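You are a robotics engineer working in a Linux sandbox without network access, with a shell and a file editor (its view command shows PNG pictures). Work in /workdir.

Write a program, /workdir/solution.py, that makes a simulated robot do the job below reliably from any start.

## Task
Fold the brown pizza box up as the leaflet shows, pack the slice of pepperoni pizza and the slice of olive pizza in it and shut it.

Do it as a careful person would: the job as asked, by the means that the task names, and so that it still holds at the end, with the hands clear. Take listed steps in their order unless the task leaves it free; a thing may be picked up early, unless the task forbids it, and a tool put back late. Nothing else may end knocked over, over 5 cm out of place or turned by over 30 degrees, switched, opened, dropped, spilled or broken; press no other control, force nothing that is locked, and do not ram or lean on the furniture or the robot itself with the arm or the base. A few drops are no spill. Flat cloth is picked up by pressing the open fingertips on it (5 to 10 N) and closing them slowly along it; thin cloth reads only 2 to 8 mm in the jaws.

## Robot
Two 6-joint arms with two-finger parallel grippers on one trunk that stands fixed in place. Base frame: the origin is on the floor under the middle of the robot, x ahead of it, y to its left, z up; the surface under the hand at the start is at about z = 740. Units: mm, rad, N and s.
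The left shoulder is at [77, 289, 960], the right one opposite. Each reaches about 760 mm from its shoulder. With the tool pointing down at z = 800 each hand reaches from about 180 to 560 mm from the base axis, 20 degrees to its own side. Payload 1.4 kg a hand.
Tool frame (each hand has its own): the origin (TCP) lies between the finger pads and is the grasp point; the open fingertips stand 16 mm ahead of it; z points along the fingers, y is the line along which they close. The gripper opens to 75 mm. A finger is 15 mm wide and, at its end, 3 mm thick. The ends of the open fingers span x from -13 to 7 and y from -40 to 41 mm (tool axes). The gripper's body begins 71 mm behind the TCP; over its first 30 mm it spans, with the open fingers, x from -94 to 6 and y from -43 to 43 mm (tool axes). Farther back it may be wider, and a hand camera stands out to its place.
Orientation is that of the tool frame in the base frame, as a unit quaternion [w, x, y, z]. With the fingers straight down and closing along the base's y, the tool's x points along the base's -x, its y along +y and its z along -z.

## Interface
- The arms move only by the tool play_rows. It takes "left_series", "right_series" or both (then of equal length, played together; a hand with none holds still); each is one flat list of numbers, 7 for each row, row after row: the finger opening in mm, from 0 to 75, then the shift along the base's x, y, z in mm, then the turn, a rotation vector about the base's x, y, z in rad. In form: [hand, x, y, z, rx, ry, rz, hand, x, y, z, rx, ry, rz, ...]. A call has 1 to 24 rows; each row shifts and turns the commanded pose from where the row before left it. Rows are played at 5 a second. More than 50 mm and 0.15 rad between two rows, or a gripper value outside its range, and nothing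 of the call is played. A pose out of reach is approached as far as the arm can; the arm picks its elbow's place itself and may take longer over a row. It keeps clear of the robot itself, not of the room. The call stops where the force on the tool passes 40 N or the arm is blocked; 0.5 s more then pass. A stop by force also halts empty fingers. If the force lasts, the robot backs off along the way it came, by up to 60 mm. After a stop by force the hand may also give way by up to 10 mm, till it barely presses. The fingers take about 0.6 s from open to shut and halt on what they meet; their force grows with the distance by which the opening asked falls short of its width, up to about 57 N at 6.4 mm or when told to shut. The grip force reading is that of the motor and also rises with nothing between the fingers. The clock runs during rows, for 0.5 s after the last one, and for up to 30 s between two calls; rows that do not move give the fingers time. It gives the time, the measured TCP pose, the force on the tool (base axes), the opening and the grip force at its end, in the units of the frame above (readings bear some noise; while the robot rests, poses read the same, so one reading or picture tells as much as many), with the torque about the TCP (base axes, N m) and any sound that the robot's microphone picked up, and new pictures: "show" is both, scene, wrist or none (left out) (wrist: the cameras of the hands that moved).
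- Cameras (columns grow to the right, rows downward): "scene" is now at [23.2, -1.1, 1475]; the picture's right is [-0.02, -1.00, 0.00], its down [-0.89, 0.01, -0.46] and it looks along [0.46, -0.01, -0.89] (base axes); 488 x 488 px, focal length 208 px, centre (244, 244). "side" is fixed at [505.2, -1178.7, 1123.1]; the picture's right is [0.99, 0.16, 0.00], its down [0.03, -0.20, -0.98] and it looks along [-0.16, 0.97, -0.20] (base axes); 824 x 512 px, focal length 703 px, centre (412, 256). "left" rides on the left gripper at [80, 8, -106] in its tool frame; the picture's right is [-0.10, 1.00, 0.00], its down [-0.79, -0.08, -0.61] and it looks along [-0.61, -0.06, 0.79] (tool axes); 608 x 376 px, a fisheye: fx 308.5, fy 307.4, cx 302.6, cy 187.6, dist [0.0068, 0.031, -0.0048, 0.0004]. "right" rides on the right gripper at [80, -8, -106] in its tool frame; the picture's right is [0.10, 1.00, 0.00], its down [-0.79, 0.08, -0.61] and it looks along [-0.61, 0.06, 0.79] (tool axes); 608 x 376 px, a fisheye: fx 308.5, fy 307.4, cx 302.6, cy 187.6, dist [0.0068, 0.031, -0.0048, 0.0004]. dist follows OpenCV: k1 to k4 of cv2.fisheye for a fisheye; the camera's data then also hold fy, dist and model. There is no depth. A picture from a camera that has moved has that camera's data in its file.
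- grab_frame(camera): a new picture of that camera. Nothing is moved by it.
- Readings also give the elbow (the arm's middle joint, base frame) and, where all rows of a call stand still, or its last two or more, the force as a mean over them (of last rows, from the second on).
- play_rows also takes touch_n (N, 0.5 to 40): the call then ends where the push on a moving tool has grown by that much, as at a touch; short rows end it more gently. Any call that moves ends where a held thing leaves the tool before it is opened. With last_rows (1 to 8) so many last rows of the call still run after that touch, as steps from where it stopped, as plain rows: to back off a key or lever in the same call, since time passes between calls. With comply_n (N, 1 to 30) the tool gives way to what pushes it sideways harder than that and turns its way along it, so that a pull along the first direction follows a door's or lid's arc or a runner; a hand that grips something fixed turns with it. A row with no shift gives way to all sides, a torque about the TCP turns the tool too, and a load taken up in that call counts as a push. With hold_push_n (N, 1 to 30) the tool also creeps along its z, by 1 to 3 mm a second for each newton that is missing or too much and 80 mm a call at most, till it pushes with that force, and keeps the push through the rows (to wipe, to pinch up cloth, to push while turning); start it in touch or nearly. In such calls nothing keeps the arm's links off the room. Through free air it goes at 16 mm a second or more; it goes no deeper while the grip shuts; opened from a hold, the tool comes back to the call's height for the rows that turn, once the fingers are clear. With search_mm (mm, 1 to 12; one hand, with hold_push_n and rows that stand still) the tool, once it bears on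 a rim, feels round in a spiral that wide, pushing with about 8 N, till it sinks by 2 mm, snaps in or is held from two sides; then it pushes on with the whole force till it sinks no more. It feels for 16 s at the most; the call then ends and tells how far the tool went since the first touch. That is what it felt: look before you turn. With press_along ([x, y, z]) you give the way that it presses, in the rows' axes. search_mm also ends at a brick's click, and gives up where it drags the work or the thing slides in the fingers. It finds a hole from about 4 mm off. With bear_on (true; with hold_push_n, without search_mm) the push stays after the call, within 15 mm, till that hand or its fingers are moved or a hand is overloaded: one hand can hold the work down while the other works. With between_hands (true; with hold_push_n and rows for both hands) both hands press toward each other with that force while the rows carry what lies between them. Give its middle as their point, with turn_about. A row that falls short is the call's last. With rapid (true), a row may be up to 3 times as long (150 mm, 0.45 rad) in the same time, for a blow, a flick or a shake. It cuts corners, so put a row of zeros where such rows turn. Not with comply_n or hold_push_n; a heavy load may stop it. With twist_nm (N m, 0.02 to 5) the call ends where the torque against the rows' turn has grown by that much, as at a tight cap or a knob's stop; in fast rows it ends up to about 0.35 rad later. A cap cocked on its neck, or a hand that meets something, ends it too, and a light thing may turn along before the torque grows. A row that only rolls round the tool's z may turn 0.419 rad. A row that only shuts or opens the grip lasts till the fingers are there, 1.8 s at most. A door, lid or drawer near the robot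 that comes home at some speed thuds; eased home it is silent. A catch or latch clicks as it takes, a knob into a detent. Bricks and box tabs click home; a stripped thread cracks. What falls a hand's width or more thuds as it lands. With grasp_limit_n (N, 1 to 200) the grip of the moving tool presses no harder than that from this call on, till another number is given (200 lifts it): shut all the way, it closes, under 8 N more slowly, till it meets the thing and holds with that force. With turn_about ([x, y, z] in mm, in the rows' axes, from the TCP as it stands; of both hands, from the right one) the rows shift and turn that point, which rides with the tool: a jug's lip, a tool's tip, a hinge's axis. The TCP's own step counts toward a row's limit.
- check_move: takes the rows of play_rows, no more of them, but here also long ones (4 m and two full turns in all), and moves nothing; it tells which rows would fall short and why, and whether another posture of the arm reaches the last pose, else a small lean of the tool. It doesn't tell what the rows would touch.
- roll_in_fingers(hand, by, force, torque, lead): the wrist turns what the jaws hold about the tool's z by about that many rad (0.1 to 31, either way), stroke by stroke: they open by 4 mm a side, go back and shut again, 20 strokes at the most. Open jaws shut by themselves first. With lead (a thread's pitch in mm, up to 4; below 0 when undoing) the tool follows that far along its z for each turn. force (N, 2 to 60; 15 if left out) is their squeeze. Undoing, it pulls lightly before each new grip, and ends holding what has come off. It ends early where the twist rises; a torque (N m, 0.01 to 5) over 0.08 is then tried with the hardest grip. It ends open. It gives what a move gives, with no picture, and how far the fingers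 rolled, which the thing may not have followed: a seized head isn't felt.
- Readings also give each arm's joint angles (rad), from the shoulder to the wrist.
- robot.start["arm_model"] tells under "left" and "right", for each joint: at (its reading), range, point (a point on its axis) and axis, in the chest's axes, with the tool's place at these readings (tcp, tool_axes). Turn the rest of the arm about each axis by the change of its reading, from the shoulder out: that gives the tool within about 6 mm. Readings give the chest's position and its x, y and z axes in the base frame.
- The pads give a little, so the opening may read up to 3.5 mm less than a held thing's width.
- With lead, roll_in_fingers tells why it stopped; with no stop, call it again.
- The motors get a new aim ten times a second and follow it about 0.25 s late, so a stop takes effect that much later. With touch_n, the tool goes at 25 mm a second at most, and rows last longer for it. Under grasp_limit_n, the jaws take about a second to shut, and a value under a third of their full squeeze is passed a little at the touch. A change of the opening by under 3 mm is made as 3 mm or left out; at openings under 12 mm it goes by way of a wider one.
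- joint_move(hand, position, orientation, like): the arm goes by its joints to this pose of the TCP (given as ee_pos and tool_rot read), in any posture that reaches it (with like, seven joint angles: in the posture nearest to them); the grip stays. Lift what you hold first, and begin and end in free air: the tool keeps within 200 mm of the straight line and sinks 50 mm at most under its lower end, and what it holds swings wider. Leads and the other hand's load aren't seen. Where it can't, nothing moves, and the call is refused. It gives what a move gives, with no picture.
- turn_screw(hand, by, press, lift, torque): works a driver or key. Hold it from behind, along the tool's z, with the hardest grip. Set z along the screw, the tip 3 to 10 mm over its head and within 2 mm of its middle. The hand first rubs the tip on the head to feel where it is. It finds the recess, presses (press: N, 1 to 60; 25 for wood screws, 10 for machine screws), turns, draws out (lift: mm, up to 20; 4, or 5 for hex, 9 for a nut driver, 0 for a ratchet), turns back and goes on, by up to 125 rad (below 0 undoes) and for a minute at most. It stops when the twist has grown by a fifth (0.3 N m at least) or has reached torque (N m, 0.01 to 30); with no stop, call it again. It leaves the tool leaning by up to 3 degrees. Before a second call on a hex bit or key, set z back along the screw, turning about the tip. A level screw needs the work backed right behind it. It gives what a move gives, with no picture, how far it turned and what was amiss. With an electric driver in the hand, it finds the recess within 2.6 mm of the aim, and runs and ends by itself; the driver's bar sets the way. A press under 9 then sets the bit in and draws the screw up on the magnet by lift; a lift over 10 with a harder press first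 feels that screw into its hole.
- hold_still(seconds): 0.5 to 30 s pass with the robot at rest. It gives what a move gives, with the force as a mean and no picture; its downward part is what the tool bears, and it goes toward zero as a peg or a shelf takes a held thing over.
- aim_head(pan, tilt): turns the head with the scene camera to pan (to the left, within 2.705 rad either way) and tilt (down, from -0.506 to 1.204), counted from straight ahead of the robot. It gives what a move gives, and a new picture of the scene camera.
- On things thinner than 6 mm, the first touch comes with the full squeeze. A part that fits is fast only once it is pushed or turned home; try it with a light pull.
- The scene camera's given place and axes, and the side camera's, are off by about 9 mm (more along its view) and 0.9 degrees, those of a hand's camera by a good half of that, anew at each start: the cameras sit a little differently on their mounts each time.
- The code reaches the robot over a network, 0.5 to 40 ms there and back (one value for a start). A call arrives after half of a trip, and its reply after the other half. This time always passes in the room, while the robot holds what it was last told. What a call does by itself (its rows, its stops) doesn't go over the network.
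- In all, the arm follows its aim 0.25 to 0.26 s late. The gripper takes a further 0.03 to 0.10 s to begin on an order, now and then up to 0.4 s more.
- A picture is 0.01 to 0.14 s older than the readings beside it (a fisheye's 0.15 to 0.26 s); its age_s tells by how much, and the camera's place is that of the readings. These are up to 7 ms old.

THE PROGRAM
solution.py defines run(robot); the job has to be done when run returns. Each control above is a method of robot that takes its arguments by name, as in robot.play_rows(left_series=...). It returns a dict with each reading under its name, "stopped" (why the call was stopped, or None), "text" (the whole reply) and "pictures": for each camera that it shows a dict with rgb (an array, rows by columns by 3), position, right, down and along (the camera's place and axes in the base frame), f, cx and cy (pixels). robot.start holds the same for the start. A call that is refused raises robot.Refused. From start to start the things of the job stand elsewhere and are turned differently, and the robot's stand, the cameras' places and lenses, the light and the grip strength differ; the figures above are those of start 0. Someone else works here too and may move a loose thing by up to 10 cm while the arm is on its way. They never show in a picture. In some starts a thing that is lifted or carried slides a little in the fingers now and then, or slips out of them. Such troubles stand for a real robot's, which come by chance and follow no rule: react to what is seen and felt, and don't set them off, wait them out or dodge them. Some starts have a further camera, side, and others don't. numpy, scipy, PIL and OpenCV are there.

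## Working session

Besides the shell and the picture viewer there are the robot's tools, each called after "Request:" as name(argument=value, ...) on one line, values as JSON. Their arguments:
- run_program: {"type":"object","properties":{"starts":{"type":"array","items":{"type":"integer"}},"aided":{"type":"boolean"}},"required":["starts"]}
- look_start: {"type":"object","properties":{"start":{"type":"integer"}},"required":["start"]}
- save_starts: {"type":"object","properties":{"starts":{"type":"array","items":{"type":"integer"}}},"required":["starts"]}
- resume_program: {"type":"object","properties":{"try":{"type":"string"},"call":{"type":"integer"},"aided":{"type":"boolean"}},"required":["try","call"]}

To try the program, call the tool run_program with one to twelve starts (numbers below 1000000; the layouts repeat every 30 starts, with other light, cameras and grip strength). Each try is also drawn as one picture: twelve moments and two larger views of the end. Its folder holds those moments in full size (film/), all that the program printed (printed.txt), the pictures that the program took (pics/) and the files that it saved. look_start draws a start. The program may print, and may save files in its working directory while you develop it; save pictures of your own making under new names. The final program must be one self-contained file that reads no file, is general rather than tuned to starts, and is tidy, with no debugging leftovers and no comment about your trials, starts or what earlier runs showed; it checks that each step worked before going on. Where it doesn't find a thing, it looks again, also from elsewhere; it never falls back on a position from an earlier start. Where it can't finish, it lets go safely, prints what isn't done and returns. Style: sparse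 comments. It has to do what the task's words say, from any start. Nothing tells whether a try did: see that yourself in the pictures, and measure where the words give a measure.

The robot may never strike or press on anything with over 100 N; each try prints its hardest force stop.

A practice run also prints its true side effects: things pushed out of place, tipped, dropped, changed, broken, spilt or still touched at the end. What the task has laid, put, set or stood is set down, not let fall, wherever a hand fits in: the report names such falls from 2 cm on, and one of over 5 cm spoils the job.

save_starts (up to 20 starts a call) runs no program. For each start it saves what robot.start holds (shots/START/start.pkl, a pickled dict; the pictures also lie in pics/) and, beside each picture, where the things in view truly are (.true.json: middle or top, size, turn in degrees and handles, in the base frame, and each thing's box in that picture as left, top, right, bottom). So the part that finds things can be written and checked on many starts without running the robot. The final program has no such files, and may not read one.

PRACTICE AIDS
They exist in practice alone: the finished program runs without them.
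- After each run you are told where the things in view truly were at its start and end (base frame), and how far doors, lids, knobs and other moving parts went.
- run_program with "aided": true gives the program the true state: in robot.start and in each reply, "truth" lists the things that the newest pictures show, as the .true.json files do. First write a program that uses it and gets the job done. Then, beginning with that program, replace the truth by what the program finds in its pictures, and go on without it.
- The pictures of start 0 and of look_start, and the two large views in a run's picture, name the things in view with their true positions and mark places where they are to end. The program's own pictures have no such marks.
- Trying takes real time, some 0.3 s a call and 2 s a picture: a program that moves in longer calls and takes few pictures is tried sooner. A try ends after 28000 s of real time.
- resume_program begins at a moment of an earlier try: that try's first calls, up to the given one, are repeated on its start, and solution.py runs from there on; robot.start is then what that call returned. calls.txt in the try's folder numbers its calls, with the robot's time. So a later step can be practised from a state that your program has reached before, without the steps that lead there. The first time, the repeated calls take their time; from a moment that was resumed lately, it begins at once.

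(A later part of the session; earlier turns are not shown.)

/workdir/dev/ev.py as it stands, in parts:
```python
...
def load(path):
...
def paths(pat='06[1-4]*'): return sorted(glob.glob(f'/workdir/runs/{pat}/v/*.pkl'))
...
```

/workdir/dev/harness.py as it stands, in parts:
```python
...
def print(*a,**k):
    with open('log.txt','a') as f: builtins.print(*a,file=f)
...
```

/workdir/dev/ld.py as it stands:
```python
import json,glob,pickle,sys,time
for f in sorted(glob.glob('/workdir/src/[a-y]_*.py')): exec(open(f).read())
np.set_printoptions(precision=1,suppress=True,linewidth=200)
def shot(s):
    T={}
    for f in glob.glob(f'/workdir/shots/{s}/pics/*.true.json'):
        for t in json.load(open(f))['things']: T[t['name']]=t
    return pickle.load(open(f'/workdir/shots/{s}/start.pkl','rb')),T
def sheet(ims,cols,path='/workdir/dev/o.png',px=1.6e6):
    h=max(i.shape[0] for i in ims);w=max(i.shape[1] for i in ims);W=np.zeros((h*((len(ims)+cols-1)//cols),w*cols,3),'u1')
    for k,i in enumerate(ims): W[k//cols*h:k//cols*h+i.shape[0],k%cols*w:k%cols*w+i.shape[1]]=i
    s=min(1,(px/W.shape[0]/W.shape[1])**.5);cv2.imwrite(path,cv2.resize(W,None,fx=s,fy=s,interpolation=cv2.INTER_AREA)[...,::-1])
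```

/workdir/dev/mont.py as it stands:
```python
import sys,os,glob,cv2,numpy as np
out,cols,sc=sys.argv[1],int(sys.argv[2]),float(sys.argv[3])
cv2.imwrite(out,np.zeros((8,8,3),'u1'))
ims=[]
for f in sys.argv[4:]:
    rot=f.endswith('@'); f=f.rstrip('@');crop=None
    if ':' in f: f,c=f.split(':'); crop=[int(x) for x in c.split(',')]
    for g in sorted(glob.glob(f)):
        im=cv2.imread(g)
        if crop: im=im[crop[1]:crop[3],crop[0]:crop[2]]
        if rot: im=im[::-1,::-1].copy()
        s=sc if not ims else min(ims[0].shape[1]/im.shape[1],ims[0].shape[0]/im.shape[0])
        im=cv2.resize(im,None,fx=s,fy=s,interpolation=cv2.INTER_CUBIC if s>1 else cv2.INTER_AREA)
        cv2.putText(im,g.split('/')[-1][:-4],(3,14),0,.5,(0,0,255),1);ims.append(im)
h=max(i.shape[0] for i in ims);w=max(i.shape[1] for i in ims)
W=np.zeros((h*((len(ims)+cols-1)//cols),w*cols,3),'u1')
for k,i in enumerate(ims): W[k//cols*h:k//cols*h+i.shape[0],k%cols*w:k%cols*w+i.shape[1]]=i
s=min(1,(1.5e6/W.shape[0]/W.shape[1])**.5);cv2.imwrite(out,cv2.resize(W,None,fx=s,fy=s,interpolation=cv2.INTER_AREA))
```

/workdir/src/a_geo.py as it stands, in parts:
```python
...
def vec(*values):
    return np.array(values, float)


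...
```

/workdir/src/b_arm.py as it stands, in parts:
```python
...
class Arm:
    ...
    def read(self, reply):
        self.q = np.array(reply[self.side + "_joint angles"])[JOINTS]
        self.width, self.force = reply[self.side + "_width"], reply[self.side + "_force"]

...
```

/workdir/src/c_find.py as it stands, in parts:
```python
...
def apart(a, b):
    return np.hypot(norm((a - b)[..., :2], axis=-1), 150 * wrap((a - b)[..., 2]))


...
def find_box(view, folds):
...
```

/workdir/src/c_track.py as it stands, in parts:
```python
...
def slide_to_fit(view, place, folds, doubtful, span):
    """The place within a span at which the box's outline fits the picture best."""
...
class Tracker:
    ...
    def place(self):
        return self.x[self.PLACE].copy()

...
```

```bash
cd /workdir && awk '/^    731 /{f=1} f' runs/117_start219/log.txt | grep "  S[0-9]\|plan\|^!\|  G[0-9]\|rake" | cut -c1-120 | head -30; ls runs/117_start219/v | grep -A14 "0738_" | grep jpg
```

```text
  S738 pepperoni [ 379.1  119.9 -188.7] 0.90 [ 0.5 -1.8 -1.7]
  S738 pepperoni [378.9 119.9 172.5] 0.90 [ 0.3 -1.9 -0.5]
  S738 olive [ 377.5  119.7 -187.8] 0.62 [ 52.9 412.9 -43.8]
  S738 olive [ 377.5  119.7 -187.9] 0.62 [ 52.9 412.9 -43.9]
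  S744 olive [ 326.  -294.4 -149.9] 0.72 [ 1.4 -1.2 -5.9]
  S744 olive [ 325.6 -294.7 -148.9] 0.72 [ 1.  -1.5 -4.9]
  plan [348.2 142.4  -8.2] r:Servergri[180.  16.  -4.],ber[-24.  12.   0.],cos-5.0 0s
  S748 olive [ 333.5 -283.2  102.1] 0.51 [   8.9   10.  -113.9]
  S748 olive [ 333.8 -283.5  102.1] 0.50 [   9.2    9.7 -113.9]
  S752 pepperoni [379.7 120.4 172.6] 0.89 [ 1.2 -1.4 -0.4]
  S752 pepperoni [379.7 120.4 172.7] 0.89 [ 1.1 -1.4 -0.4]
  S752 olive [ 378.1  119.9 -186.8] 0.61 [ 53.5 413.2 -42.8]
  S752 olive [378.1 120.2 173.1] 0.61 [ 53.5 413.4 -43. ]
  S758 olive [ 326.1 -294.3 -149.5] 0.71 [ 1.5 -1.1 -5.5]
  S758 olive [ 325.9 -294.4 -151.4] 0.71 [ 1.3 -1.2 -7.4]
  plan [348.3 142.3  -8.1] r:Servergri[180.  16.  -4.],ber[-24.  12.   0.],cos-5.0 0s
  S762 olive [ 333.5 -283.4  100.4] 0.48 [   8.9    9.8 -115.6]
  S762 olive [ 333.2 -283.1  101.6] 0.48 [   8.6   10.1 -114.4]
  S766 pepperoni [ 378.8  120.7 -187.4] 0.90 [ 0.3 -1.1 -0.4]
  S766 pepperoni [379.  120.7 172.9] 0.90 [ 0.4 -1.1 -0.1]
  S766 olive [377.6 120.6 173.3] 0.62 [ 53.  413.8 -42.7]
  S766 olive [ 377.6  120.6 -186.7] 0.62 [ 53.  413.8 -42.7]
  S772 olive [ 326.  -294.1 -149.6] 0.72 [ 1.4 -0.9 -5.6]
  S772 olive [ 326.  -294.1 -149.7] 0.72 [ 1.4 -0.8 -5.7]
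  plan [348.2 142.3  -8.1] r:Servergri[180.  16.  -4.],ber[-24.  12.   0.],cos-5.0 0s
  S776 olive [ 333.9 -283.4  102.3] 0.50 [   9.3    9.8 -113.7]
  S776 olive [ 333.9 -283.5  101.2] 0.50 [   9.3    9.8 -114.8]
  S780 pepperoni [ 379.8  120.3 -187.4] 0.90 [ 1.3 -1.5 -0.4]
  S780 pepperoni [ 379.8  120.3 -187.5] 0.90 [ 1.2 -1.5 -0.5]
  S780 olive [ 378.2  120.2 -188.2] 0.61 [ 53.6 413.4 -44.2]
0738_left.jpg
0740_left.jpg
0744_right.jpg
0745_scene.jpg
0748_right.jpg
0752_left.jpg
0754_left.jpg
0758_right.jpg
```

```bash
cd /workdir && python3 dev/mont.py /tmp/m.png 2 1 runs/117_start219/v/0744_right.jpg runs/117_start219/v/0748_right.jpg && python3 -c "
import pickle
r=pickle.load(open('runs/117_start219/v/0748.pkl','rb'))
for k,t in r['T'].items(): print(k,t.get('centre'),t.get('yaw'),t.get('tilt'))"
```

```text
brown pizza box [357.0, 144.0, 741.0] -8.0 0
slice of pepperoni pizza [387.0, 125.0, 752.0] 173.0 0
slice of olive pizza [333.0, -290.0, 764.0] -144.0 18
wooden serving board [304.0, -234.0, 746.0] 120.0 0
```

View /tmp/m.png

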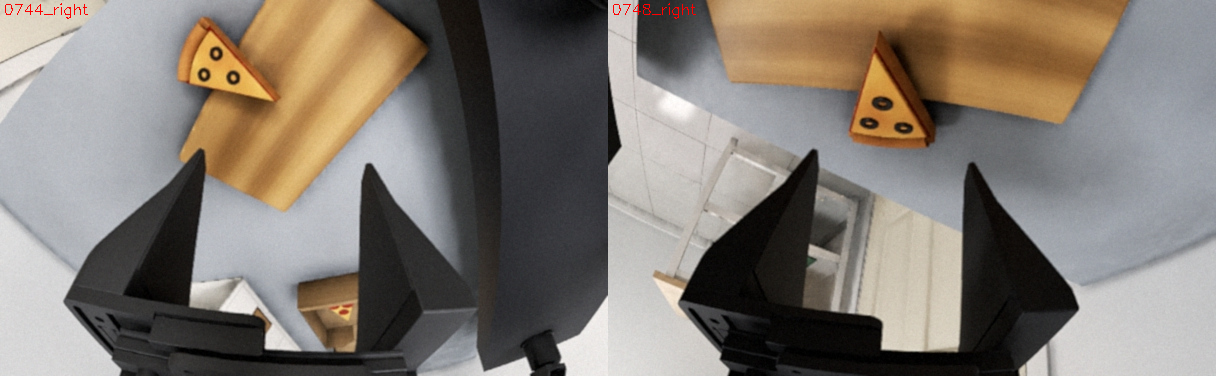

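```bash
cd /workdir && cat src/f_plan.py; sed -n "$(grep -n 'def locate' src/c_track.py | cut -d: -f1),+45p" src/c_track.py
```

```text
def worth(margin):
    """How good it is to have so many millimetres to spare."""
    return np.where(margin > -5, -np.maximum(20 - margin, 0) ** 2 / 16, -np.inf)


def stacked(ways):
    """The key poses of several ways as arrays: ways by keys."""
    keys = [way.keys() for way in ways]
    return [np.array([[getattr(pose, name) for pose in row] for row in keys], float)
            for name in ("p", "r", "opening", "push")]


def spun(places):
    return Rotation.from_rotvec(places[:, 2:] * Z).as_matrix()


class Planner:
    """Chooses which hand does what, in which way, and where the box has to lie for it."""

    def __init__(self, rig):
        self.rig, self.caution = rig, 0

    def margins(self, arm, keys, places, cards=()):
        """The room that each way leaves at each place, and its planned and told joint angles."""
        p, r, opening, push = keys
        spin = spun(places)[:, None, None]
        origin = np.c_[places[:, :2], np.full(len(places), TABLE + CARD / 2)][:, None, None]
        p = origin + (spin @ p[..., None])[..., 0]
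        q, room = arm.solve(p, spin @ r)
        edge, outward = self.rig.edge
        on_table = np.where(push[..., 2] < -3, (edge - p) @ outward - opening / 2, 1e3)
        margin, told = np.minimum(room * 150, on_table).min(-1), q.copy()
        at, way = np.nonzero(margin > -5)
        if len(at):
            chain, radii, spin, tips = arm.chain, Chain.RADII, spin[at, 0], 0 if cards else 4
            push = push[way].reshape(len(at), -1, 2, 3) @ spin.swapaxes(-1, -2)
            push = push.reshape(len(at), -1, 6)
            aims = told[at, way] = q[at, way] + chain.torques(q[at, way], push) / STIFFNESS
            true, aimed = arm.balls(q[at, way], opening[way]), chain.balls(aims, opening[way])
            margin[at, way] = np.minimum(margin[at, way], np.min([
                (np.minimum(aims - chain.low, chain.high - aims).min(-1) - 0.04) * 150,
                gap(aimed[..., :-6, :], radii[:-6], TRUNK) - 10 - self.caution / 2,
                (gap(true[..., tips:, :], radii[tips:], self.rig.things) - 3) * 1.5,
                gap(true[..., 4:, :], radii[4:], [TOP]) * 3,
                gap((true[..., 4:, :] - origin[at]) @ spin, radii[4:], cards) * 3], (0, 2)))
        return margin, q, told

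    def footing(self, places):
        """How far the box keeps from other things and from the table's edge at each place."""
        frames = list(panel_frames(None, self.rig.box.folds).values())
        points = np.array([frames[i][0] + frames[i][1] @ spot
                           for i, spot in zip(SAMPLES[0][::3], SAMPLES[1][::3])])
        edge, outward = self.rig.edge
        room = [gap(placed(places, points), 0, self.rig.things) - 11,
                (edge - placed(places, np.zeros((1, 3)))[..., 0, :]) @ outward - 90]
        if (points[:, 2] > 20).any():
            room.append(placed(places, points[points[:, 2] > 20])[..., 0].min(-1) - 180)
        return np.min(room, 0)

    def pair(self, arms, keys, costs, found):
        """The best two ways that keep clear of each other: their worth and numbers."""
        picks, true, told = [], [], []
        for arm, key, cost, (margin, q, aims) in zip(arms, keys, costs, found):
            order = np.argsort(cost - worth(margin))[:(margin > -5).sum()]
            pick = np.r_[order[:12], order[12::len(order) // 24 + 1]]
            picks.append(pick)
            true.append(arm.balls(q[pick], key[2][pick]))
            told.append(arm.chain.balls(aims[pick], key[2][pick]))
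        apart = np.minimum(gap_between(told[0][:, None], told[1]) - 12 - self.caution,
                           gap_between(true[0][:, None], true[1]) - 4).min(-1)
        margin = np.minimum(apart, np.minimum.outer(found[0][0][picks[0]], found[1][0][picks[1]]))
        value = worth(margin) - np.add.outer(costs[0][picks[0]], costs[1][picks[1]])
        i, j = np.unravel_index(value.argmax(), value.shape)
        return value[i, j], (picks[0][i], picks[1][j])

    def choose(self, roles, walls=None, enough=-7, teams=None, moving=None):
        """The worth, arms and ways of a step, and the carry (or None) that has to come first."""
        rig, here = self.rig, self.rig.box.place
        teams = teams or [(rig.left, rig.right)[:len(roles)], (rig.right, rig.left)[:len(roles)]]
        keys = [stacked(ways) for ways in roles]
        costs = [np.array([way.cost for way in ways]) for ways in roles]
        costs = [cost - cost.min() + rig.random.random(len(cost)) * self.caution / 3
                 for cost in costs]
        frames = panel_frames(None, rig.box.folds)
        resting = [name for name in frames if moving not in carried_by(name)]
        cards = card_blocks({name: frames[name] for name in resting})
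        best, hopeful = (-np.inf, None, None, None), []

        def consider(places, tolls):
            nonlocal best
            for arms in teams:
                found, bound = [], -tolls
                for arm, key, cost in zip(arms, keys, costs):
                    if bound.max() > best[0]:
                        found.append(self.margins(arm, key, places, cards))
                        bound = np.minimum(bound, (worth(found[-1][0]) - cost).max(1) - tolls)
                for i in np.argsort(-bound)[:10]:
                    if bound[i] <= best[0]:
                        break
                    hopeful.append(places[i])
                    if len(roles) == 1:
                        value, picks = bound[i], [(worth(found[0][0][i]) - costs[0]).argmax()]
                    else:
                        value, picks = self.pair(arms, keys, costs,
                                                 [[v[i] for v in f] for f in found])
                        value -= tolls[i]
                    if value > best[0]:
                        carry = self.carry(places[i], walls) if tolls[i] else None
                        if carry or not tolls[i]:
                            best = value, arms, [ways[k] for ways, k in zip(roles, picks)], carry

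        def search(places, spread):
            spread = vec(*spread, 0.09 * bool(walls))
            places = places + rig.random.uniform(-1, 1, places.shape) * spread
            places = places[self.footing(places) > 0]
            tolls = 5 + norm((places - here) * vec(1, 1, 150), axis=1) / 40
            for part in np.array_split(np.argsort(tolls), len(places) // 60 + 1):
                if len(part) and enough / 2 - tolls[part[0]] > best[0]:
                    consider(places[part], tolls[part])

        consider(here[None], np.zeros(1))
        overhang = max(0, 80 + (here - rig.edge[0]) @ rig.edge[1])
        best = best[0] - overhang, *best[1:]
        if best[0] < enough and walls is not None:
            middle = here[2] * (abs(here[2]) > 1)
            turns = rad(np.arange(-60, 61, 10)) + middle if walls else [here[2]]
            search(grid(np.arange(280, 560, 20), np.arange(-200, 420, 25), turns), (10, 12))
            if best[0] < 2 * enough - 8 and hopeful:
                search(np.resize(hopeful, (400, 3)), (15, 20))
        return best

    def rate(self, arm, ways, place):
        """The worth of each way at one place, and its joint angles."""
        margin, q, _ = self.margins(arm, stacked(ways), place[None])
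        return worth(margin[0]) - [way.cost for way in ways], q[0]

    def carry(self, goal, walls):
        """An arm, a grip on a wall and a row of places that slide the box to a goal."""
        here, share = self.rig.box.place, np.linspace(0, 1, 9)[:, None]
        bows = np.r_[np.zeros((1, 3)), self.rig.random.normal(0, 1, (30, 3)) * vec(40, 40, 0.15)]
        bows = bows[np.argsort(norm(bows * vec(1, 1, 150), axis=1))]
        paths = here + (goal - here) * share + bows[:, None] * np.sin(np.pi * share)
        room = self.footing(paths)
        ways = Pincher.ways(walls) if walls else Dragger.ways()
        keys, cost = stacked(ways), np.array([way.cost for way in ways])
        for path in paths[(room >= min(room[0, 0], 0) - 2).all(1)][:2]:
            marks = np.array([worth(self.margins(arm, keys, path[::2])[0].min(0)) - cost
                              for arm in self.rig.arms.values()])
            side, way = np.unravel_index(marks.argmax(), marks.shape)
            if marks.max() > -25:
                return list(self.rig.arms.values())[side], ways[way], path
        return None
    def locate(self, view, hinges=(), held=False):
        """Find the box in a picture, first near where it was; tells how well that went."""
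        for i, hinge in enumerate(HINGES, 3):
            self.cov[i, i] += rad(0.3 + (self.x[i] > 0.1)) ** 2 * (hinge not in self.fixed)
        start = self.x, self.cov

        def attempt(best, span, hinges):
            self.adopt(start[0].copy(), start[1].copy())
            place = best.x[:3] if best else self.place
            if span:
                place = slide_to_fit(self.aim(view), self.place, self.folds, hinges, span)
            fit = self.explain(view, place, hinges)
            return best if best and best.mark + 30 + span > fit.mark else fit

        best = attempt(None, 0, hinges)
        for span, enough in [(16, 0.75)] if held else [(32, 0.75), (126, 0.5)]:
            if best.quality < enough:
                best = attempt(best, span, hinges)
        if set(best.missed) - set(hinges) and not held:
            suspects = [hinge for hinge in HINGES if hinge in (*hinges, *best.missed)]
            refolded = attempt(best, 0, suspects)
            best = refolded if best.quality > 0.15 or refolded.quality > 0.5 else best
        self.adopt(*(best[2:4] if best.quality > 0.3 else start))
        self.aim(view)
        return best.quality

    def recognise(self, view, states, held):
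        """Which of some sets of folds the picture shows; None if it shows none of them."""
        start, fits = (self.x, self.cov), []
        for state in states:
            self.adopt(start[0].copy(), start[1].copy())
            for hinge, (angle, spread) in state.items():
                self.expect(hinge, angle, spread)
            if self.locate(view, held=held) > 0.3:
                fits.append(
                    (likeness(view, self.frames(), False), state, self.fixed, self.x, self.cov))
        _, state, self.fixed, *fit = max(fits, key=lambda fit: fit[0],
                                         default=(0, None, self.fixed, *start))
        self.adopt(*fit)
        return state

    def see_fingertips(self, view):
        """The open fingertips in the picture tell where the camera sits on the hand."""
        arm = self.arms[view.name]
        value = gaussian_filter(view.rgb.max(2).astype("f4"), 0.6)
        tips = np.array([[6, sign * (arm.width / 2 + 1), 0] for sign in (-1, 1)])
```

```bash
cd /workdir && sed -n "$(grep -n '^SLICE\|^UPTURNED\|def slice_score' src/c_find.py | head -1 | cut -d: -f1),\$p" src/c_find.py | awk '/^def find_box|^def find_board|^def find_leaflet|^def find_table/{skip=1} /^def slice_score|^def find_slice|^def gauge_slice|^def climb|^def search|^def slice_/{skip=0} !skip' | head -130; sed -n "$(grep -n '^class Raker' src/e_moves.py | cut -d: -f1),+32p" src/e_moves.py; sed -n 1,24p src/e_moves.py
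```

```text
SLICE_TOP, CRUST_TOP, SLICE_LENGTH, SLICE_TAPER = 13.8, 18.0, 99.0, rad(18.5)
TOPPINGS = np.array([[0, -9, 0], [-11.6, 17, 0], [10.7, 14.5, 0]])
UPTURNED = "upturned"
TOPPING_RADII = {"pepperoni": (0, 9.5), "olive": (2.4, 6.3)}


def grid(*axes):
    return np.stack(np.meshgrid(*axes, indexing="ij"), -1).reshape(-1, len(axes)).astype(float)


def placed(places, points):
    """Points of a thing in the base frame, for stacked places (x, y, turn) on the table."""
    x, y, angle = (np.asarray(places)[..., i, None] for i in range(3))
    c, s, (u, v, w) = np.cos(angle), np.sin(angle), points.T
    return np.stack([x + c * u - s * v, y + s * u + c * v, TABLE + w + 0 * x], -1)


def within(frame, place):
    """A place as seen from another one."""
    return (place - frame) @ turn(Z, frame[2])


def apart(a, b):
    return np.hypot(norm((a - b)[..., :2], axis=-1), 150 * wrap((a - b)[..., 2]))


def best_place(score, seeds, spread, known=None):
    """Climb from the best seeds to the highest score; a known place stays unless clearly beaten."""
    random = np.random.default_rng(0)
    marks = np.concatenate([score(part) for part in np.array_split(seeds, len(seeds) // 1000 + 1)])
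    places = seeds[np.argsort(-marks)[:16]]
    for share in 0.62 ** np.arange(8):
        strays = np.r_[np.zeros((1, 3)), random.normal(0, share, (40, 3)) * spread]
        tried = places[:, None] + strays
        marks = score(tried)
        keep = np.argsort(-marks.max(1))[:len(places) * 2 // 3 + 1]
        places = tried[keep, marks[keep].argmax(1)]
    if known is not None and marks.max() < max(score(known) + 0.3, 0.55):
        return known, score(known)
    return places[0], marks.max()


def contrast(view, image, inner, outer):
    """A score of places: how much more the image holds at the inner points than at the outer."""
    def mean(places, points):
        return view.pick(image, placed(places, points)).mean(-1)

    return lambda places: (mean(places, inner) - mean(places, outer)) / 2


def slice_spots(extent, margin):
    """Points on a slice's top, how far they are from its tip, and how far beyond its outline."""
    spots = grid(np.arange(-44, 45, 2.2), np.arange(-61.2, 62, 2.2), [SLICE_TOP])
    across, along = np.abs(spots[:, 0]), spots[:, 1] + SLICE_LENGTH / 2
    radius = np.hypot(across, along)
    beyond = np.maximum(across * np.cos(SLICE_TAPER) - along * np.sin(SLICE_TAPER), radius - extent)
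    return (values[beyond < margin] for values in (spots, radius, beyond))


def slice_pattern(kind, extent):
    """Points on a slice, the soft shadows that may lie on them, and their own brightness."""
    spots, radius, _ = slice_spots(extent, -1)
    nearest = norm((spots[:, None] - TOPPINGS)[..., :2], axis=2).min(1)
    light = np.where(nearest == np.clip(nearest, *TOPPING_RADII[kind]), -1.3,
                     np.interp(radius, [81, 83, 86, 89], [0, -0.9, -0.8, -0.35]))
    u, v, _ = spots.T / 50
    powers = [u ** i * v ** j for i in range(4) for j in range(4 - i)]
    shades = np.linalg.qr(np.transpose(powers))[0]
    return spots, shades, unit(light - light @ shades @ shades.T)


def slice_score(view, kind, floor, extent=96, squash=1):
    """A score of places: how well the picture matches a slice there."""
    if kind == UPTURNED:
        spots, _, beyond = slice_spots(SLICE_LENGTH, 11)
        spots = spots * vec(squash, 1, 0.7) + floor * Z
        return contrast(view, 2.4 * view.redness, spots[beyond < 0], spots[beyond > 3])
    spots, shades, pattern = slice_pattern(kind, extent)

    def score(places):
        seen = view.pick(view.green, placed(places, spots * vec(squash, 1, 1) + floor * Z))
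        seen = seen - seen @ shades @ shades.T
        return seen @ pattern / np.sqrt(dot(seen, seen) + 0.01 * len(spots))

    return score


def find_slice(view, kind, floor, middle, span):
    """The place of a slice that lies on a floor of that height, and how well it matches."""
    score, steps = slice_score(view, kind, floor), np.arange(-span - 50, span + 50, 2.0)
    if kind == UPTURNED:
        seeds = grid(middle[0] + steps[25:-25:6], middle[1] + steps[25:-25:6],
                     rad(np.arange(-180, 180, 20)))
        red = view.pick(view.redness, placed(seeds, TOPPINGS + Z * (floor + SLICE_TOP))).sum(1)
        return best_place(score, seeds[np.argsort(-red)[:1500]], vec(5, 5, 0.12))
    ground = grid(middle[0] + steps, middle[1] + steps, [TABLE + floor + SLICE_TOP])
    flat = view.pick(view.green, ground).reshape(len(steps), -1).astype(float)
    (spots, _, pattern), seeds = slice_pattern(kind, 96), []
    for angle in rad(np.arange(-180, 180, 9)):
        x, y, _ = turn(Z, angle) @ spots.T
        kernel, area = (np.histogram2d(x, y, np.arange(-57, 58, 2), weights=weights)[0]
                        for weights in (pattern, np.full(len(x), 1 / len(x))))
        spread = cv2.filter2D(flat ** 2, -1, area) - cv2.filter2D(flat, -1, area) ** 2
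        match = cv2.filter2D(flat, -1, kernel) / np.sqrt(spread + 0.01)
        peaks = np.flatnonzero(match == cv2.dilate(match, np.ones((5, 5), "u1")))
        seeds += [[*ground[i, :2], angle] for i in peaks[np.argsort(-match.flat[peaks])[:20]]]
    return best_place(score, np.array(seeds), vec(2, 2, 0.08))


def gauge_slice(view, kind, place, floor, squash):
    """From near by, where the fingers may hide the crust: a slice's place and its mark."""
    seeds = place + grid(*[np.arange(-21, 22, 3)] * 2, rad([-10, 0, 10]))
    return best_place(slice_score(view, kind, floor, 76, squash), seeds, vec(1.5, 1.5, 0.05))
class Raker:
    """The parted fingertips draw a far slice nearer, along -x."""

    def __init__(self, start, end, lean, cost):
        self.start, self.end, self.r, self.cost = start, end, attitude(0, lean), cost

    @classmethod
    def ways(cls, edge, pull):
        return [cls(edge + gap, edge + 7 - pull, size * turn(Z, rad(angle))[:2, 0], size / 4 - gap)
                for gap, size, angle in grid((22, 26, 30), range(9, 52, 3), range(150, 211, 15))]

    def pose(self, x, height=0):
        return Pose(vec(x, 0, BOARD[2] + 2 + np.abs(self.r[2, :2]) @ vec(6, 12) + height),
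                    self.r, 24)

    def keys(self):
        return [self.pose(x, height) for x in (self.start, self.end) for height in (0, 52)]


class Dragger:
    """The open fingertips press on the flat blank and slide it."""

    def __init__(self, spot, heading, pitch):
        self.spot, self.r, self.cost = spot, attitude(heading, pitch=pitch), pitch / 8

    @classmethod
    def ways(cls):
        return [cls(vec(*spot, 0), *way) for spot in grid((-35, 0, 35), (-35, 35))
                for way in grid(range(0, 360, 45), (0, 15, 30))]

    def pose(self, height, force=(0, 0, 0)):
        return Pose(self.spot + height * Z, self.r, 75, force)

class Pose:
    """Fingertips, tool axes and opening in some frame, and the force and torque to press with."""

    def __init__(self, p, r, opening=0.0, force=(0, 0, 0), torque=(0, 0, 0)):
        self.p, self.r, self.opening, self.push = p, r, opening, vec(*force, *torque)

    def off(self, shift, opening=None):
        return Pose(self.p + shift, self.r, self.opening if opening is None else opening)

    def at(self, place):
        r = turn(Z, place[2])
        return Pose(vec(*place[:2], TABLE + CARD / 2) + r @ self.p, r @ self.r, self.opening,
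                    r @ self.push[:3], r @ self.push[3:])


def upward(angle, sign=1):
    return vec(0, sign * np.cos(rad(angle)), np.sin(rad(angle)))


def along_folds(sign, lengths, angles):
    """A point outside on the front (-1) or back (1) row of panels, and the way it folds."""
    sums = np.cumsum(angles)
    normal = upward(sums[-1] + 90, sign)
    point = sum(length * upward(angle, sign) for length, angle in zip(lengths, sums))
```

```bash
cd /workdir && grep -H "box has moved\|MOVED\|slice has moved" runs/{064,067,069,081,092,095,104,117}_start*/log.txt | cut -c1-150; cat exp/n1.py | head -50; cat dev/ev.py
```

```text
runs/067_start27/log.txt:! 50 MOVED leaflet [673.  179.7   0.3] [666.4 167.7   0.2]
runs/069_start60/log.txt:! 767 FAILED the slice has moved pack:2308 serve:2331 take:2361 check_hold:2324 sight:2315
runs/069_start60/log.txt:! 799 FAILED the slice has moved pack:2308 serve:2331 take:2361 check_hold:2324 sight:2315
runs/069_start60/log.txt:! 832 FAILED the slice has moved pack:2308 serve:2331 take:2361 check_hold:2324 sight:2315
runs/069_start60/log.txt:! 862 FAILED the slice has moved pack:2308 serve:2331 take:2361 check_hold:2324 sight:2315
runs/069_start65/log.txt:! 639 FAILED the slice has moved pack:2308 serve:2331 take:2361 check_hold:2324 sight:2315
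runs/069_start65/log.txt:! 670 FAILED the slice has moved pack:2308 serve:2331 take:2361 check_hold:2324 sight:2315
runs/069_start65/log.txt:! 702 FAILED the slice has moved pack:2308 serve:2331 take:2361 check_hold:2324 sight:2315
runs/069_start65/log.txt:! 738 FAILED the slice has moved pack:2308 serve:2331 take:2361 check_hold:2324 sight:2315
runs/069_start66/log.txt:! 704 FAILED the slice has moved pack:2308 serve:2331 take:2361 check_hold:2324 sight:2315
runs/069_start66/log.txt:! 737 FAILED the slice has moved pack:2308 serve:2331 take:2361 check_hold:2324 sight:2315
runs/069_start76/log.txt:! 616 FAILED the slice has moved pack:2308 serve:2331 take:2361 check_hold:2324 sight:2315
runs/069_start76/log.txt:! 653 FAILED the slice has moved pack:2308 serve:2331 take:2361 check_hold:2324 sight:2315
runs/069_start76/log.txt:! 708 FAILED the slice has moved pack:2308 serve:2331 take:2361 check_hold:2324 sight:2315
runs/069_start76/log.txt:! 739 FAILED the slice has moved pack:2308 serve:2331 take:2361 check_hold:2324 sight:2315
runs/069_start76/log.txt:! 774 FAILED the slice has moved pack:2308 serve:2331 take:2361 check_hold:2324 sight:2315
runs/069_start76/log.txt:! 807 FAILED the slice has moved pack:2308 serve:2331 take:2361 check_hold:2324 sight:2315
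runs/069_start76/log.txt:! 841 FAILED the slice has moved pack:2308 serve:2331 take:2361 check_hold:2324 sight:2315
runs/069_start76/log.txt:! 872 FAILED the slice has moved pack:2308 serve:2331 take:2361 check_hold:2324 sight:2315
runs/069_start76/log.txt:! 906 FAILED the slice has moved pack:2308 serve:2331 take:2361 check_hold:2324 sight:2315
runs/069_start76/log.txt:! 938 FAILED the slice has moved pack:2308 serve:2331 take:2361 check_hold:2324 sight:2315
runs/069_start76/log.txt:! 977 FAILED the slice has moved pack:2308 serve:2331 take:2361 check_hold:2324 sight:2315
runs/069_start76/log.txt:! 1010 FAILED the slice has moved pack:2308 serve:2331 take:2361 check_hold:2324 sight:2315
runs/069_start76/log.txt:! 1044 FAILED the slice has moved pack:2308 serve:2331 take:2361 check_hold:2324 sight:2315
runs/069_start76/log.txt:! 1076 FAILED the slice has moved pack:2308 serve:2331 take:2361 check_hold:2324 sight:2315
runs/069_start78/log.txt:! 745 FAILED the slice has moved pack:2308 serve:2331 take:2361 check_hold:2324 sight:2315
runs/069_start78/log.txt:! 786 FAILED the slice has moved pack:2308 serve:2331 take:2361 check_hold:2324 sight:2315
runs/069_start78/log.txt:! 823 FAILED the slice has moved pack:2308 serve:2331 take:2361 check_hold:2324 sight:2315
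runs/069_start78/log.txt:! 867 FAILED the slice has moved pack:2308 serve:2331 take:2361 check_hold:2324 sight:2315
runs/069_start78/log.txt:! 911 FAILED the slice has moved pack:2308 serve:2331 take:2361 check_hold:2324 sight:2315
runs/069_start78/log.txt:! 953 FAILED the slice has moved pack:2308 serve:2331 take:2361 check_hold:2324 sight:2315
runs/069_start78/log.txt:! 990 FAILED the slice has moved pack:2308 serve:2331 take:2361 check_hold:2324 sight:2315
runs/069_start78/log.txt:! 1028 FAILED the slice has moved pack:2308 serve:2331 take:2361 check_hold:2324 sight:2315
runs/069_start78/log.txt:! 1068 FAILED the slice has moved pack:2308 serve:2331 take:2361 check_hold:2324 sight:2315
runs/069_start78/log.txt:! 1112 FAILED the slice has moved pack:2308 serve:2331 take:2361 check_hold:2324 sight:2315
runs/069_start78/log.txt:! 1154 FAILED the slice has moved pack:2308 serve:2331 take:2361 check_hold:2324 sight:2315
runs/069_start78/log.txt:! 1196 FAILED the slice has moved pack:2308 serve:2331 take:2361 check_hold:2324 sight:2315
runs/081_start102/log.txt:! 48 MOVED leaflet [830.6 648.1  -0. ] [570.5 166.4  -0. ]
runs/081_start104/log.txt:! 690 FAILED the slice has moved pack:2372 serve:2398 take:2419 sight:2380
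runs/092_start117/log.txt:! 50 MOVED leaflet [668.3 176.4   0.2] [665.4 162.7   0.2]
runs/095_start213/log.txt:! 183 MOVED leaflet [553.7 211.2  -0.1] [563.1 211.4  -0.1]
runs/104_start223/log.txt:! 582 FAILED the slice has moved pack:2458 serve:2484 take:2505 sight:2466
runs/104_start232/log.txt:! 557 FAILED the slice has moved pack:2458 serve:2484 take:2505 sight:2466
runs/117_start212/log.txt:! 121 MOVED leaflet [700.2 308.6   0.1] [697.4 296.8   0.1]
runs/117_start235/log.txt:! 226 MOVED board [ 373.6 -223.5    0.5] [ 387.  -257.7    0.3]
runs/117_start237/log.txt:! 244 MOVED leaflet [675.4 175.5   0.3] [666.3 166.6   0.2]
def at_slice(job,kind,places):
    grips=Server.ways()
    marks={arm:job.planner.rate(arm,grips,places[kind])[0] for arm in job.arms.values()}
    arm=job.hand_for(places[kind]);way=grips[marks[arm].argmax()];place=places[kind];floor=12
    job.park(job.other(arm))
    for _ in range(3):
        try:
            job.visit(arm,way.hover(floor),place)
            place=job.spot_slices(arm,[kind],place,100)[kind]
            for height in (32,18):
                job.move(arm,way.pose(floor+height,65),place,step=10);job.settle(arm,2);place=job.sight(arm,kind,place,floor)
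            break
        except Failed: job.let_go()
    job.move(arm,way.pose(floor+2,65),place,step=4);job.settle(arm)
    return arm,way,place
"""Offline access to recorded pictures."""
import os;os.environ['OMP_NUM_THREADS']=os.environ['OPENBLAS_NUM_THREADS']='1'
exec(open('/workdir/dev/ld.py').read())
cv2.setNumThreads(1)
def short(n): return n if isinstance(n,str) else ''.join(w[0] for w in n[0].split())+('+' if n[1]>0 else '-')
class Fake:
    class Refused(Exception): pass
    def play_rows(s,**k): return {}
    def grab_frame(s,camera): return {'pictures':{camera:s.pic}}
_J={}
def job_of(run):
    if run not in _J:
        f=Fake();f.start=pickle.load(open(sorted(glob.glob(run+'/ck*.pkl') or glob.glob('/workdir/runs/*'+run[run.rindex('_'):]+'/ck*.pkl'))[0],'rb'))[2];_J[run]=Job(f)
    return _J[run]
def load(path):
    if not path.endswith('pkl'):
        a,b,c=path.split(':');path=f'/workdir/runs/{int(a):03d}_start{b}/v/{int(c):04d}.pkl'
    rec=pickle.load(open(path,'rb'));job=job_of(path[:path.index('/v/')])
    rec['id']=':'.join(str(int(v)) for v in re.findall(r'(\d+)_start(\d+)/v/(\d+)',path)[0])
    job.robot.pic=dict(rec['pic'],rgb=cv2.imread(path[:-4]+'_'+rec['cam']+'.jpg')[...,::-1].copy())
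    job.box.adopt(rec['x'].copy(),rec['cov'].copy())
    for k,(q,d,w) in rec['arms'].items(): a=job.arms[k];a.q=a.q_plan=q;a.drift=d;a.width=w
    job.board=rec.get('board')
    if job.board is None:
        run=path[:path.index('/v/')];job.board=pickle.load(open(sorted(glob.glob(run+'/ck*.pkl') or glob.glob('/workdir/runs/*'+run[run.rindex('_'):]+'/ck*.pkl'))[0],'rb'))[4][0]['board']
    job.box.fixed=rec.get('fixed',set());job.still_picture=lambda a:job.picture(a.side)
    return job,job.picture('scene') if rec['cam']=='scene' else job.box_picture(job.arms[rec['cam']]),rec
def draw(view,frames,col=(0,255,0),im=None,k=1):
    im=cv2.resize(view.rgb,None,fx=k,fy=k,interpolation=cv2.INTER_CUBIC) if im is None else im
    for j,(name,(p,r)) in enumerate(frames.items()):
        o=p+PANELS[name][3]@r.T
        for a,b in zip(o,np.roll(o,-1,0)):
            P=a+(b-a)*np.linspace(0,1,int(norm(b-a)/3)+2)[:,None];h=cast(frames,view.p,unit(P-view.p));h[:,j]=np.inf
            for u in view.pixel(P[h.min(1)>norm(P-view.p,axis=1)-2]):
                if view.inside(u,0): u=((u+.5)*k).astype(int);im[u[1]:u[1]+2,u[0]:u[0]+2]=col
    return im
def label(im,t):
    cv2.putText(im,t,(4,16),0,.55,(0,0,0),3);cv2.putText(im,t,(4,16),0,.55,(255,255,0),1);return im
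def paths(pat='06[1-4]*'): return sorted(glob.glob(f'/workdir/runs/{pat}/v/*.pkl'))
def ck(run,i):
    n,first,start,A,D=pickle.load(open(f'/workdir/runs/{run}/ck{i}.pkl','rb'));f=Fake();f.start=start;job=Job(f)
    for o,d in zip((job,job.left,job.right,job.box),D): vars(o).update(d)
    return job
def relook(i,k=1):
    job,v,rec=load(i);job.box.fixed=rec.get('fixed',set());f0=job.box.frames();im=draw(v,f0,(0,128,255),k=k)
    w=job.box.locate(v,rec['hinges'] or (),rec.get('held',False));x=job.box.x
    e=' '.join(f'{short(h)}={a:.0f}{job.box.angle(h)-a:+.0f}' for h,a in rec['live'].items() if abs(job.box.angle(h)-a)>4)
    print(i,f'{w:.2f}',None if rec['place'] is None else np.round((job.box.place-rec['place']-rec['offset'])*vec(1,1,57.3),1),e)
    return label(draw(v,job.box.frames(),im=im,k=k) if w>.3 else im,i)
```

```bash
cd /workdir && cat > /tmp/t1.py <<'E'
exec(open('/workdir/dev/ev.py').read())
import time
rng=np.random.default_rng(0)
seen={}
for p in paths('117*'):
    rec=pickle.load(open(p,'rb'))
    if rec['cam']!='scene' or 'pack' not in rec['by']: continue
    k=p.split('/')[3];seen[k]=seen.get(k,0)+1
    if seen[k]>2: continue
    out=[]
    for d in (0,45,90):
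        job,v,rec=load(p);x0=job.box.place.copy();a=rng.uniform(0,6.3)
        job.box.x[:2]+=d*vec(np.cos(a),np.sin(a));t=time.process_time()
        pl=slide_to_fit(v,job.box.place,job.box.folds,(),126)
        out.append(f'{apart(pl,x0):.0f} ({time.process_time()-t:.1f}s)')
    t=time.process_time();pl,m=find_box(v,job.box.folds)
    print(rec['id'],*out,f'find {apart(pl,x0):.0f} {m:.2f} {time.process_time()-t:.1f}s')
E
python3 /tmp/t1.py; sed -n "$(grep -n '^def slide_to_fit' src/c_track.py | cut -d: -f1),+22p" src/c_track.py
```

```text
117:212:582 2 (0.2s) 3 (0.2s) 2 (0.1s) find 522 0.62 0.2s
117:212:611 1 (0.2s) 1 (0.2s) 2 (0.2s) find 529 0.61 0.2s
117:215:570 5 (0.1s) 2 (0.1s) 3 (0.2s) find 516 0.66 0.2s
117:215:599 3 (0.1s) 3 (0.1s) 2 (0.1s) find 3 0.70 0.2s
117:219:609 1 (0.2s) 1 (0.2s) 1 (0.1s) find 514 0.71 0.2s
117:219:672 2 (0.1s) 1 (0.1s) 1 (0.2s) find 93 0.75 0.2s
117:223:538 2 (0.2s) 2 (0.2s) 2 (0.2s) find 5 0.72 0.2s
117:223:600 2 (0.2s) 1 (0.2s) 1 (0.2s) find 502 0.72 0.2s
117:226:528 3 (0.2s) 3 (0.2s) 4 (0.2s) find 508 0.69 0.2s
117:226:610 2 (0.1s) 2 (0.1s) 3 (0.2s) find 8 0.72 0.2s
117:228:562 5 (0.1s) 5 (0.1s) 4 (0.2s) find 514 0.67 0.2s
117:228:647 3 (0.1s) 3 (0.2s) 3 (0.2s) find 508 0.67 0.2s
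117:234:589 4 (0.2s) 4 (0.2s) 5 (0.2s) find 13 0.70 0.2s
117:234:652 1 (0.1s) 1 (0.2s) 1 (0.2s) find 505 0.68 0.2s
117:235:595 2 (0.1s) 2 (0.1s) 2 (0.1s) find 516 0.69 0.2s
117:235:626 4 (0.1s) 4 (0.1s) 4 (0.1s) find 515 0.69 0.2s
117:236:529 0 (0.2s) 1 (0.2s) 1 (0.2s) find 510 0.70 0.2s
117:236:576 1 (0.2s) 1 (0.2s) 1 (0.2s) find 14 0.74 0.2s
117:237:522 3 (0.2s) 2 (0.2s) 2 (0.2s) find 518 0.72 0.2s
117:237:586 2 (0.2s) 1 (0.2s) 1 (0.2s) find 520 0.72 0.2s
117:238:622 3 (0.1s) 3 (0.1s) 3 (0.2s) find 506 0.60 0.2s
117:238:695 3 (0.1s) 3 (0.1s) 3 (0.2s) find 501 0.60 0.2s
117:239:499 3 (0.2s) 3 (0.2s) 3 (0.2s) find 10 0.62 0.2s
117:239:540 1 (0.2s) 2 (0.2s) 3 (0.1s) find 27 0.62 0.2s
def slide_to_fit(view, place, folds, doubtful, span):
    """The place within a span at which the box's outline fits the picture best."""
    edges = Edges(view, panel_frames(place, folds), doubtful, -span * 3)
    spots, gain = edges.point[edges.outline], edges.gain[edges.outline]
    spin = turn(Z, place[2])
    spots, out = (spots - vec(*place[:2], TABLE)) @ spin, unit(gain) @ spin
    if len(spots) < 20:
        return place
    size, step = vec(1, 1, 1 / 170), max(8, span / 7)
    widths = np.resize([2.5, 5, step], len(spots))[:, None]
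    fit = contrast(view, view.brown, spots - out * widths, spots + out * widths)
    seeds = place + grid(*[np.arange(-span, span + 1, step)] * 3) * size

    def score(places):
        return fit(places) - norm((places - place) / size, axis=-1) / span / 50

    return best_place(score, seeds, size * step / 2)[0]


class Tracker:
    """A Kalman filter over the box's place and folds and the errors of arms and cameras."""

    PLACE, FOLDS = slice(0, 3), slice(3, 17)
```

```bash
cd /workdir && cp -r src old/src_117 && cat dev/sub.py && head -20 src/a_geo.py && grep -n "floor_at\|self.slices\|gauge_slice\|find_slice(\|slice_score\|entering\|overview" src/*.py | grep -v "^src/g_job.py:5[3-9]\|^src/g_job.py:6" && sed -n "$(grep -n '^def board_blocks' src/*.py | cut -d: -f2),+8p" src/c_find.py && grep -n "slice\|sight\|check_hold\|picture" dev/dry.py
```

```text
def sub(p,*prs):
    p=p if '/' in p else __import__('glob').glob('/workdir/src/*'+p+'.py')[0]
    s=open(p).read()
    for a,b in zip(prs[::2],prs[1::2]):
        assert a in s,a
        s=s.replace(a,b)
    open(p,'w').write(s)

def between(p,a,b,new):
    p=__import__('glob').glob('/workdir/src/*'+p+'.py')[0];s=open(p).read();i=s.index(a);j=s.index(b,i);open(p,'w').write(s[:i]+new+s[j:])
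"""Fold the pizza box as its leaflet shows, pack both slices in it and shut it.

A place is (x, y, turn) on the table. The box's own frame lies in the middle of its base,
with y toward the lid. Its place and folds are tracked by its edges in the hands' pictures.
"""

import re
from collections import namedtuple
from contextlib import contextmanager, suppress
from functools import cached_property
from itertools import product

import cv2
import numpy as np
from scipy.ndimage import gaussian_filter
from scipy.spatial.transform import Rotation

TABLE = 740.0
CARD = 2.8
TIP = 16.0
src/c_find.py:155:def slice_score(view, kind, floor, extent=96, squash=1):
src/c_find.py:171:def find_slice(view, kind, floor, middle, span):
src/c_find.py:173:    score, steps = slice_score(view, kind, floor), np.arange(-span - 50, span + 50, 2.0)
src/c_find.py:193:def gauge_slice(view, kind, place, floor, squash):
src/c_find.py:196:    return best_place(slice_score(view, kind, floor, 76, squash), seeds, vec(1.5, 1.5, 0.05))
src/e_moves.py:370:    def entering(self, height):
src/e_moves.py:380:        return [self.pose(CARD, 56, self.berth), self.pose(85, 56, self.berth), self.entering(80)]
src/g_job.py:46:        self.walls, self.laid, self.slices, self.board, self.leaflet = [], set(), {}, None, None
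src/g_job.py:122:    def overview(self):
src/g_job.py:142:            self.box.x[:3] = self.overview()[1]
src/g_job.py:149:        scene, first = self.overview()
src/g_job.py:167:        scene, last = self.overview()
src/g_job.py:198:            height = 29 if self.slices else 14
src/g_job.py:700:        if gain < 15 or marks.max() < -60 or self.floor_at(place) < BOARD[2]:
src/g_job.py:742:        return all(find_slice(view, kind, CARD, self.box.place, 60)[1] < 0.64
src/g_job.py:743:                   for kind in self.slices)
def board_blocks(place):
    """The board, and the food that lies within its rim."""
    return [block(vec(*place[:2], TABLE), turn(Z, place[2]), -size, size)
            for size in (BOARD, BOARD + vec(-14, -22, CRUST_TOP))]


def leaflet_block(place):
    r = turn(Z, place[2]) @ turn(Y, np.arctan2(SHEET[0], SHEET[2]))
    return block(vec(*place[:2], TABLE), r, (-6, -SHEET[1] - 15, 0), (150, SHEET[1] + 15, 305))
9:        r={'stopped':None,'text':'','clock':1.0,'pictures':{},'heard':'click'};s.n+=1
11:        if cam: r['pictures'][cam]=s.start['pictures'][cam]
20:    j.spot_slices=lambda arm,kinds,*a:{k:w['slices'][S.KINDS.index(k)].copy() for k in kinds};j.sight=lambda arm,kind,place,floor:place
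22:        ok=rake(kind,place);p=w['slices'][S.KINDS.index(kind)];nc.append('rake' if ok else 'norake')
30:        i=int(np.argmin([S.apart(p,arm.load[1]) for p in w['slices']]));lay(arm,way,place);w['slices'][i]=place
31:    j.rake,j.lay=rk,ly;w['slices']=list(w['slices'])
35:        for n,p in enumerate(w['slices']):
37:            if i==14 and np.abs(q[:2]).max()<80: w['slices'][n]=path[-1]+S.turn(S.Z,path[-1][2])@q
```

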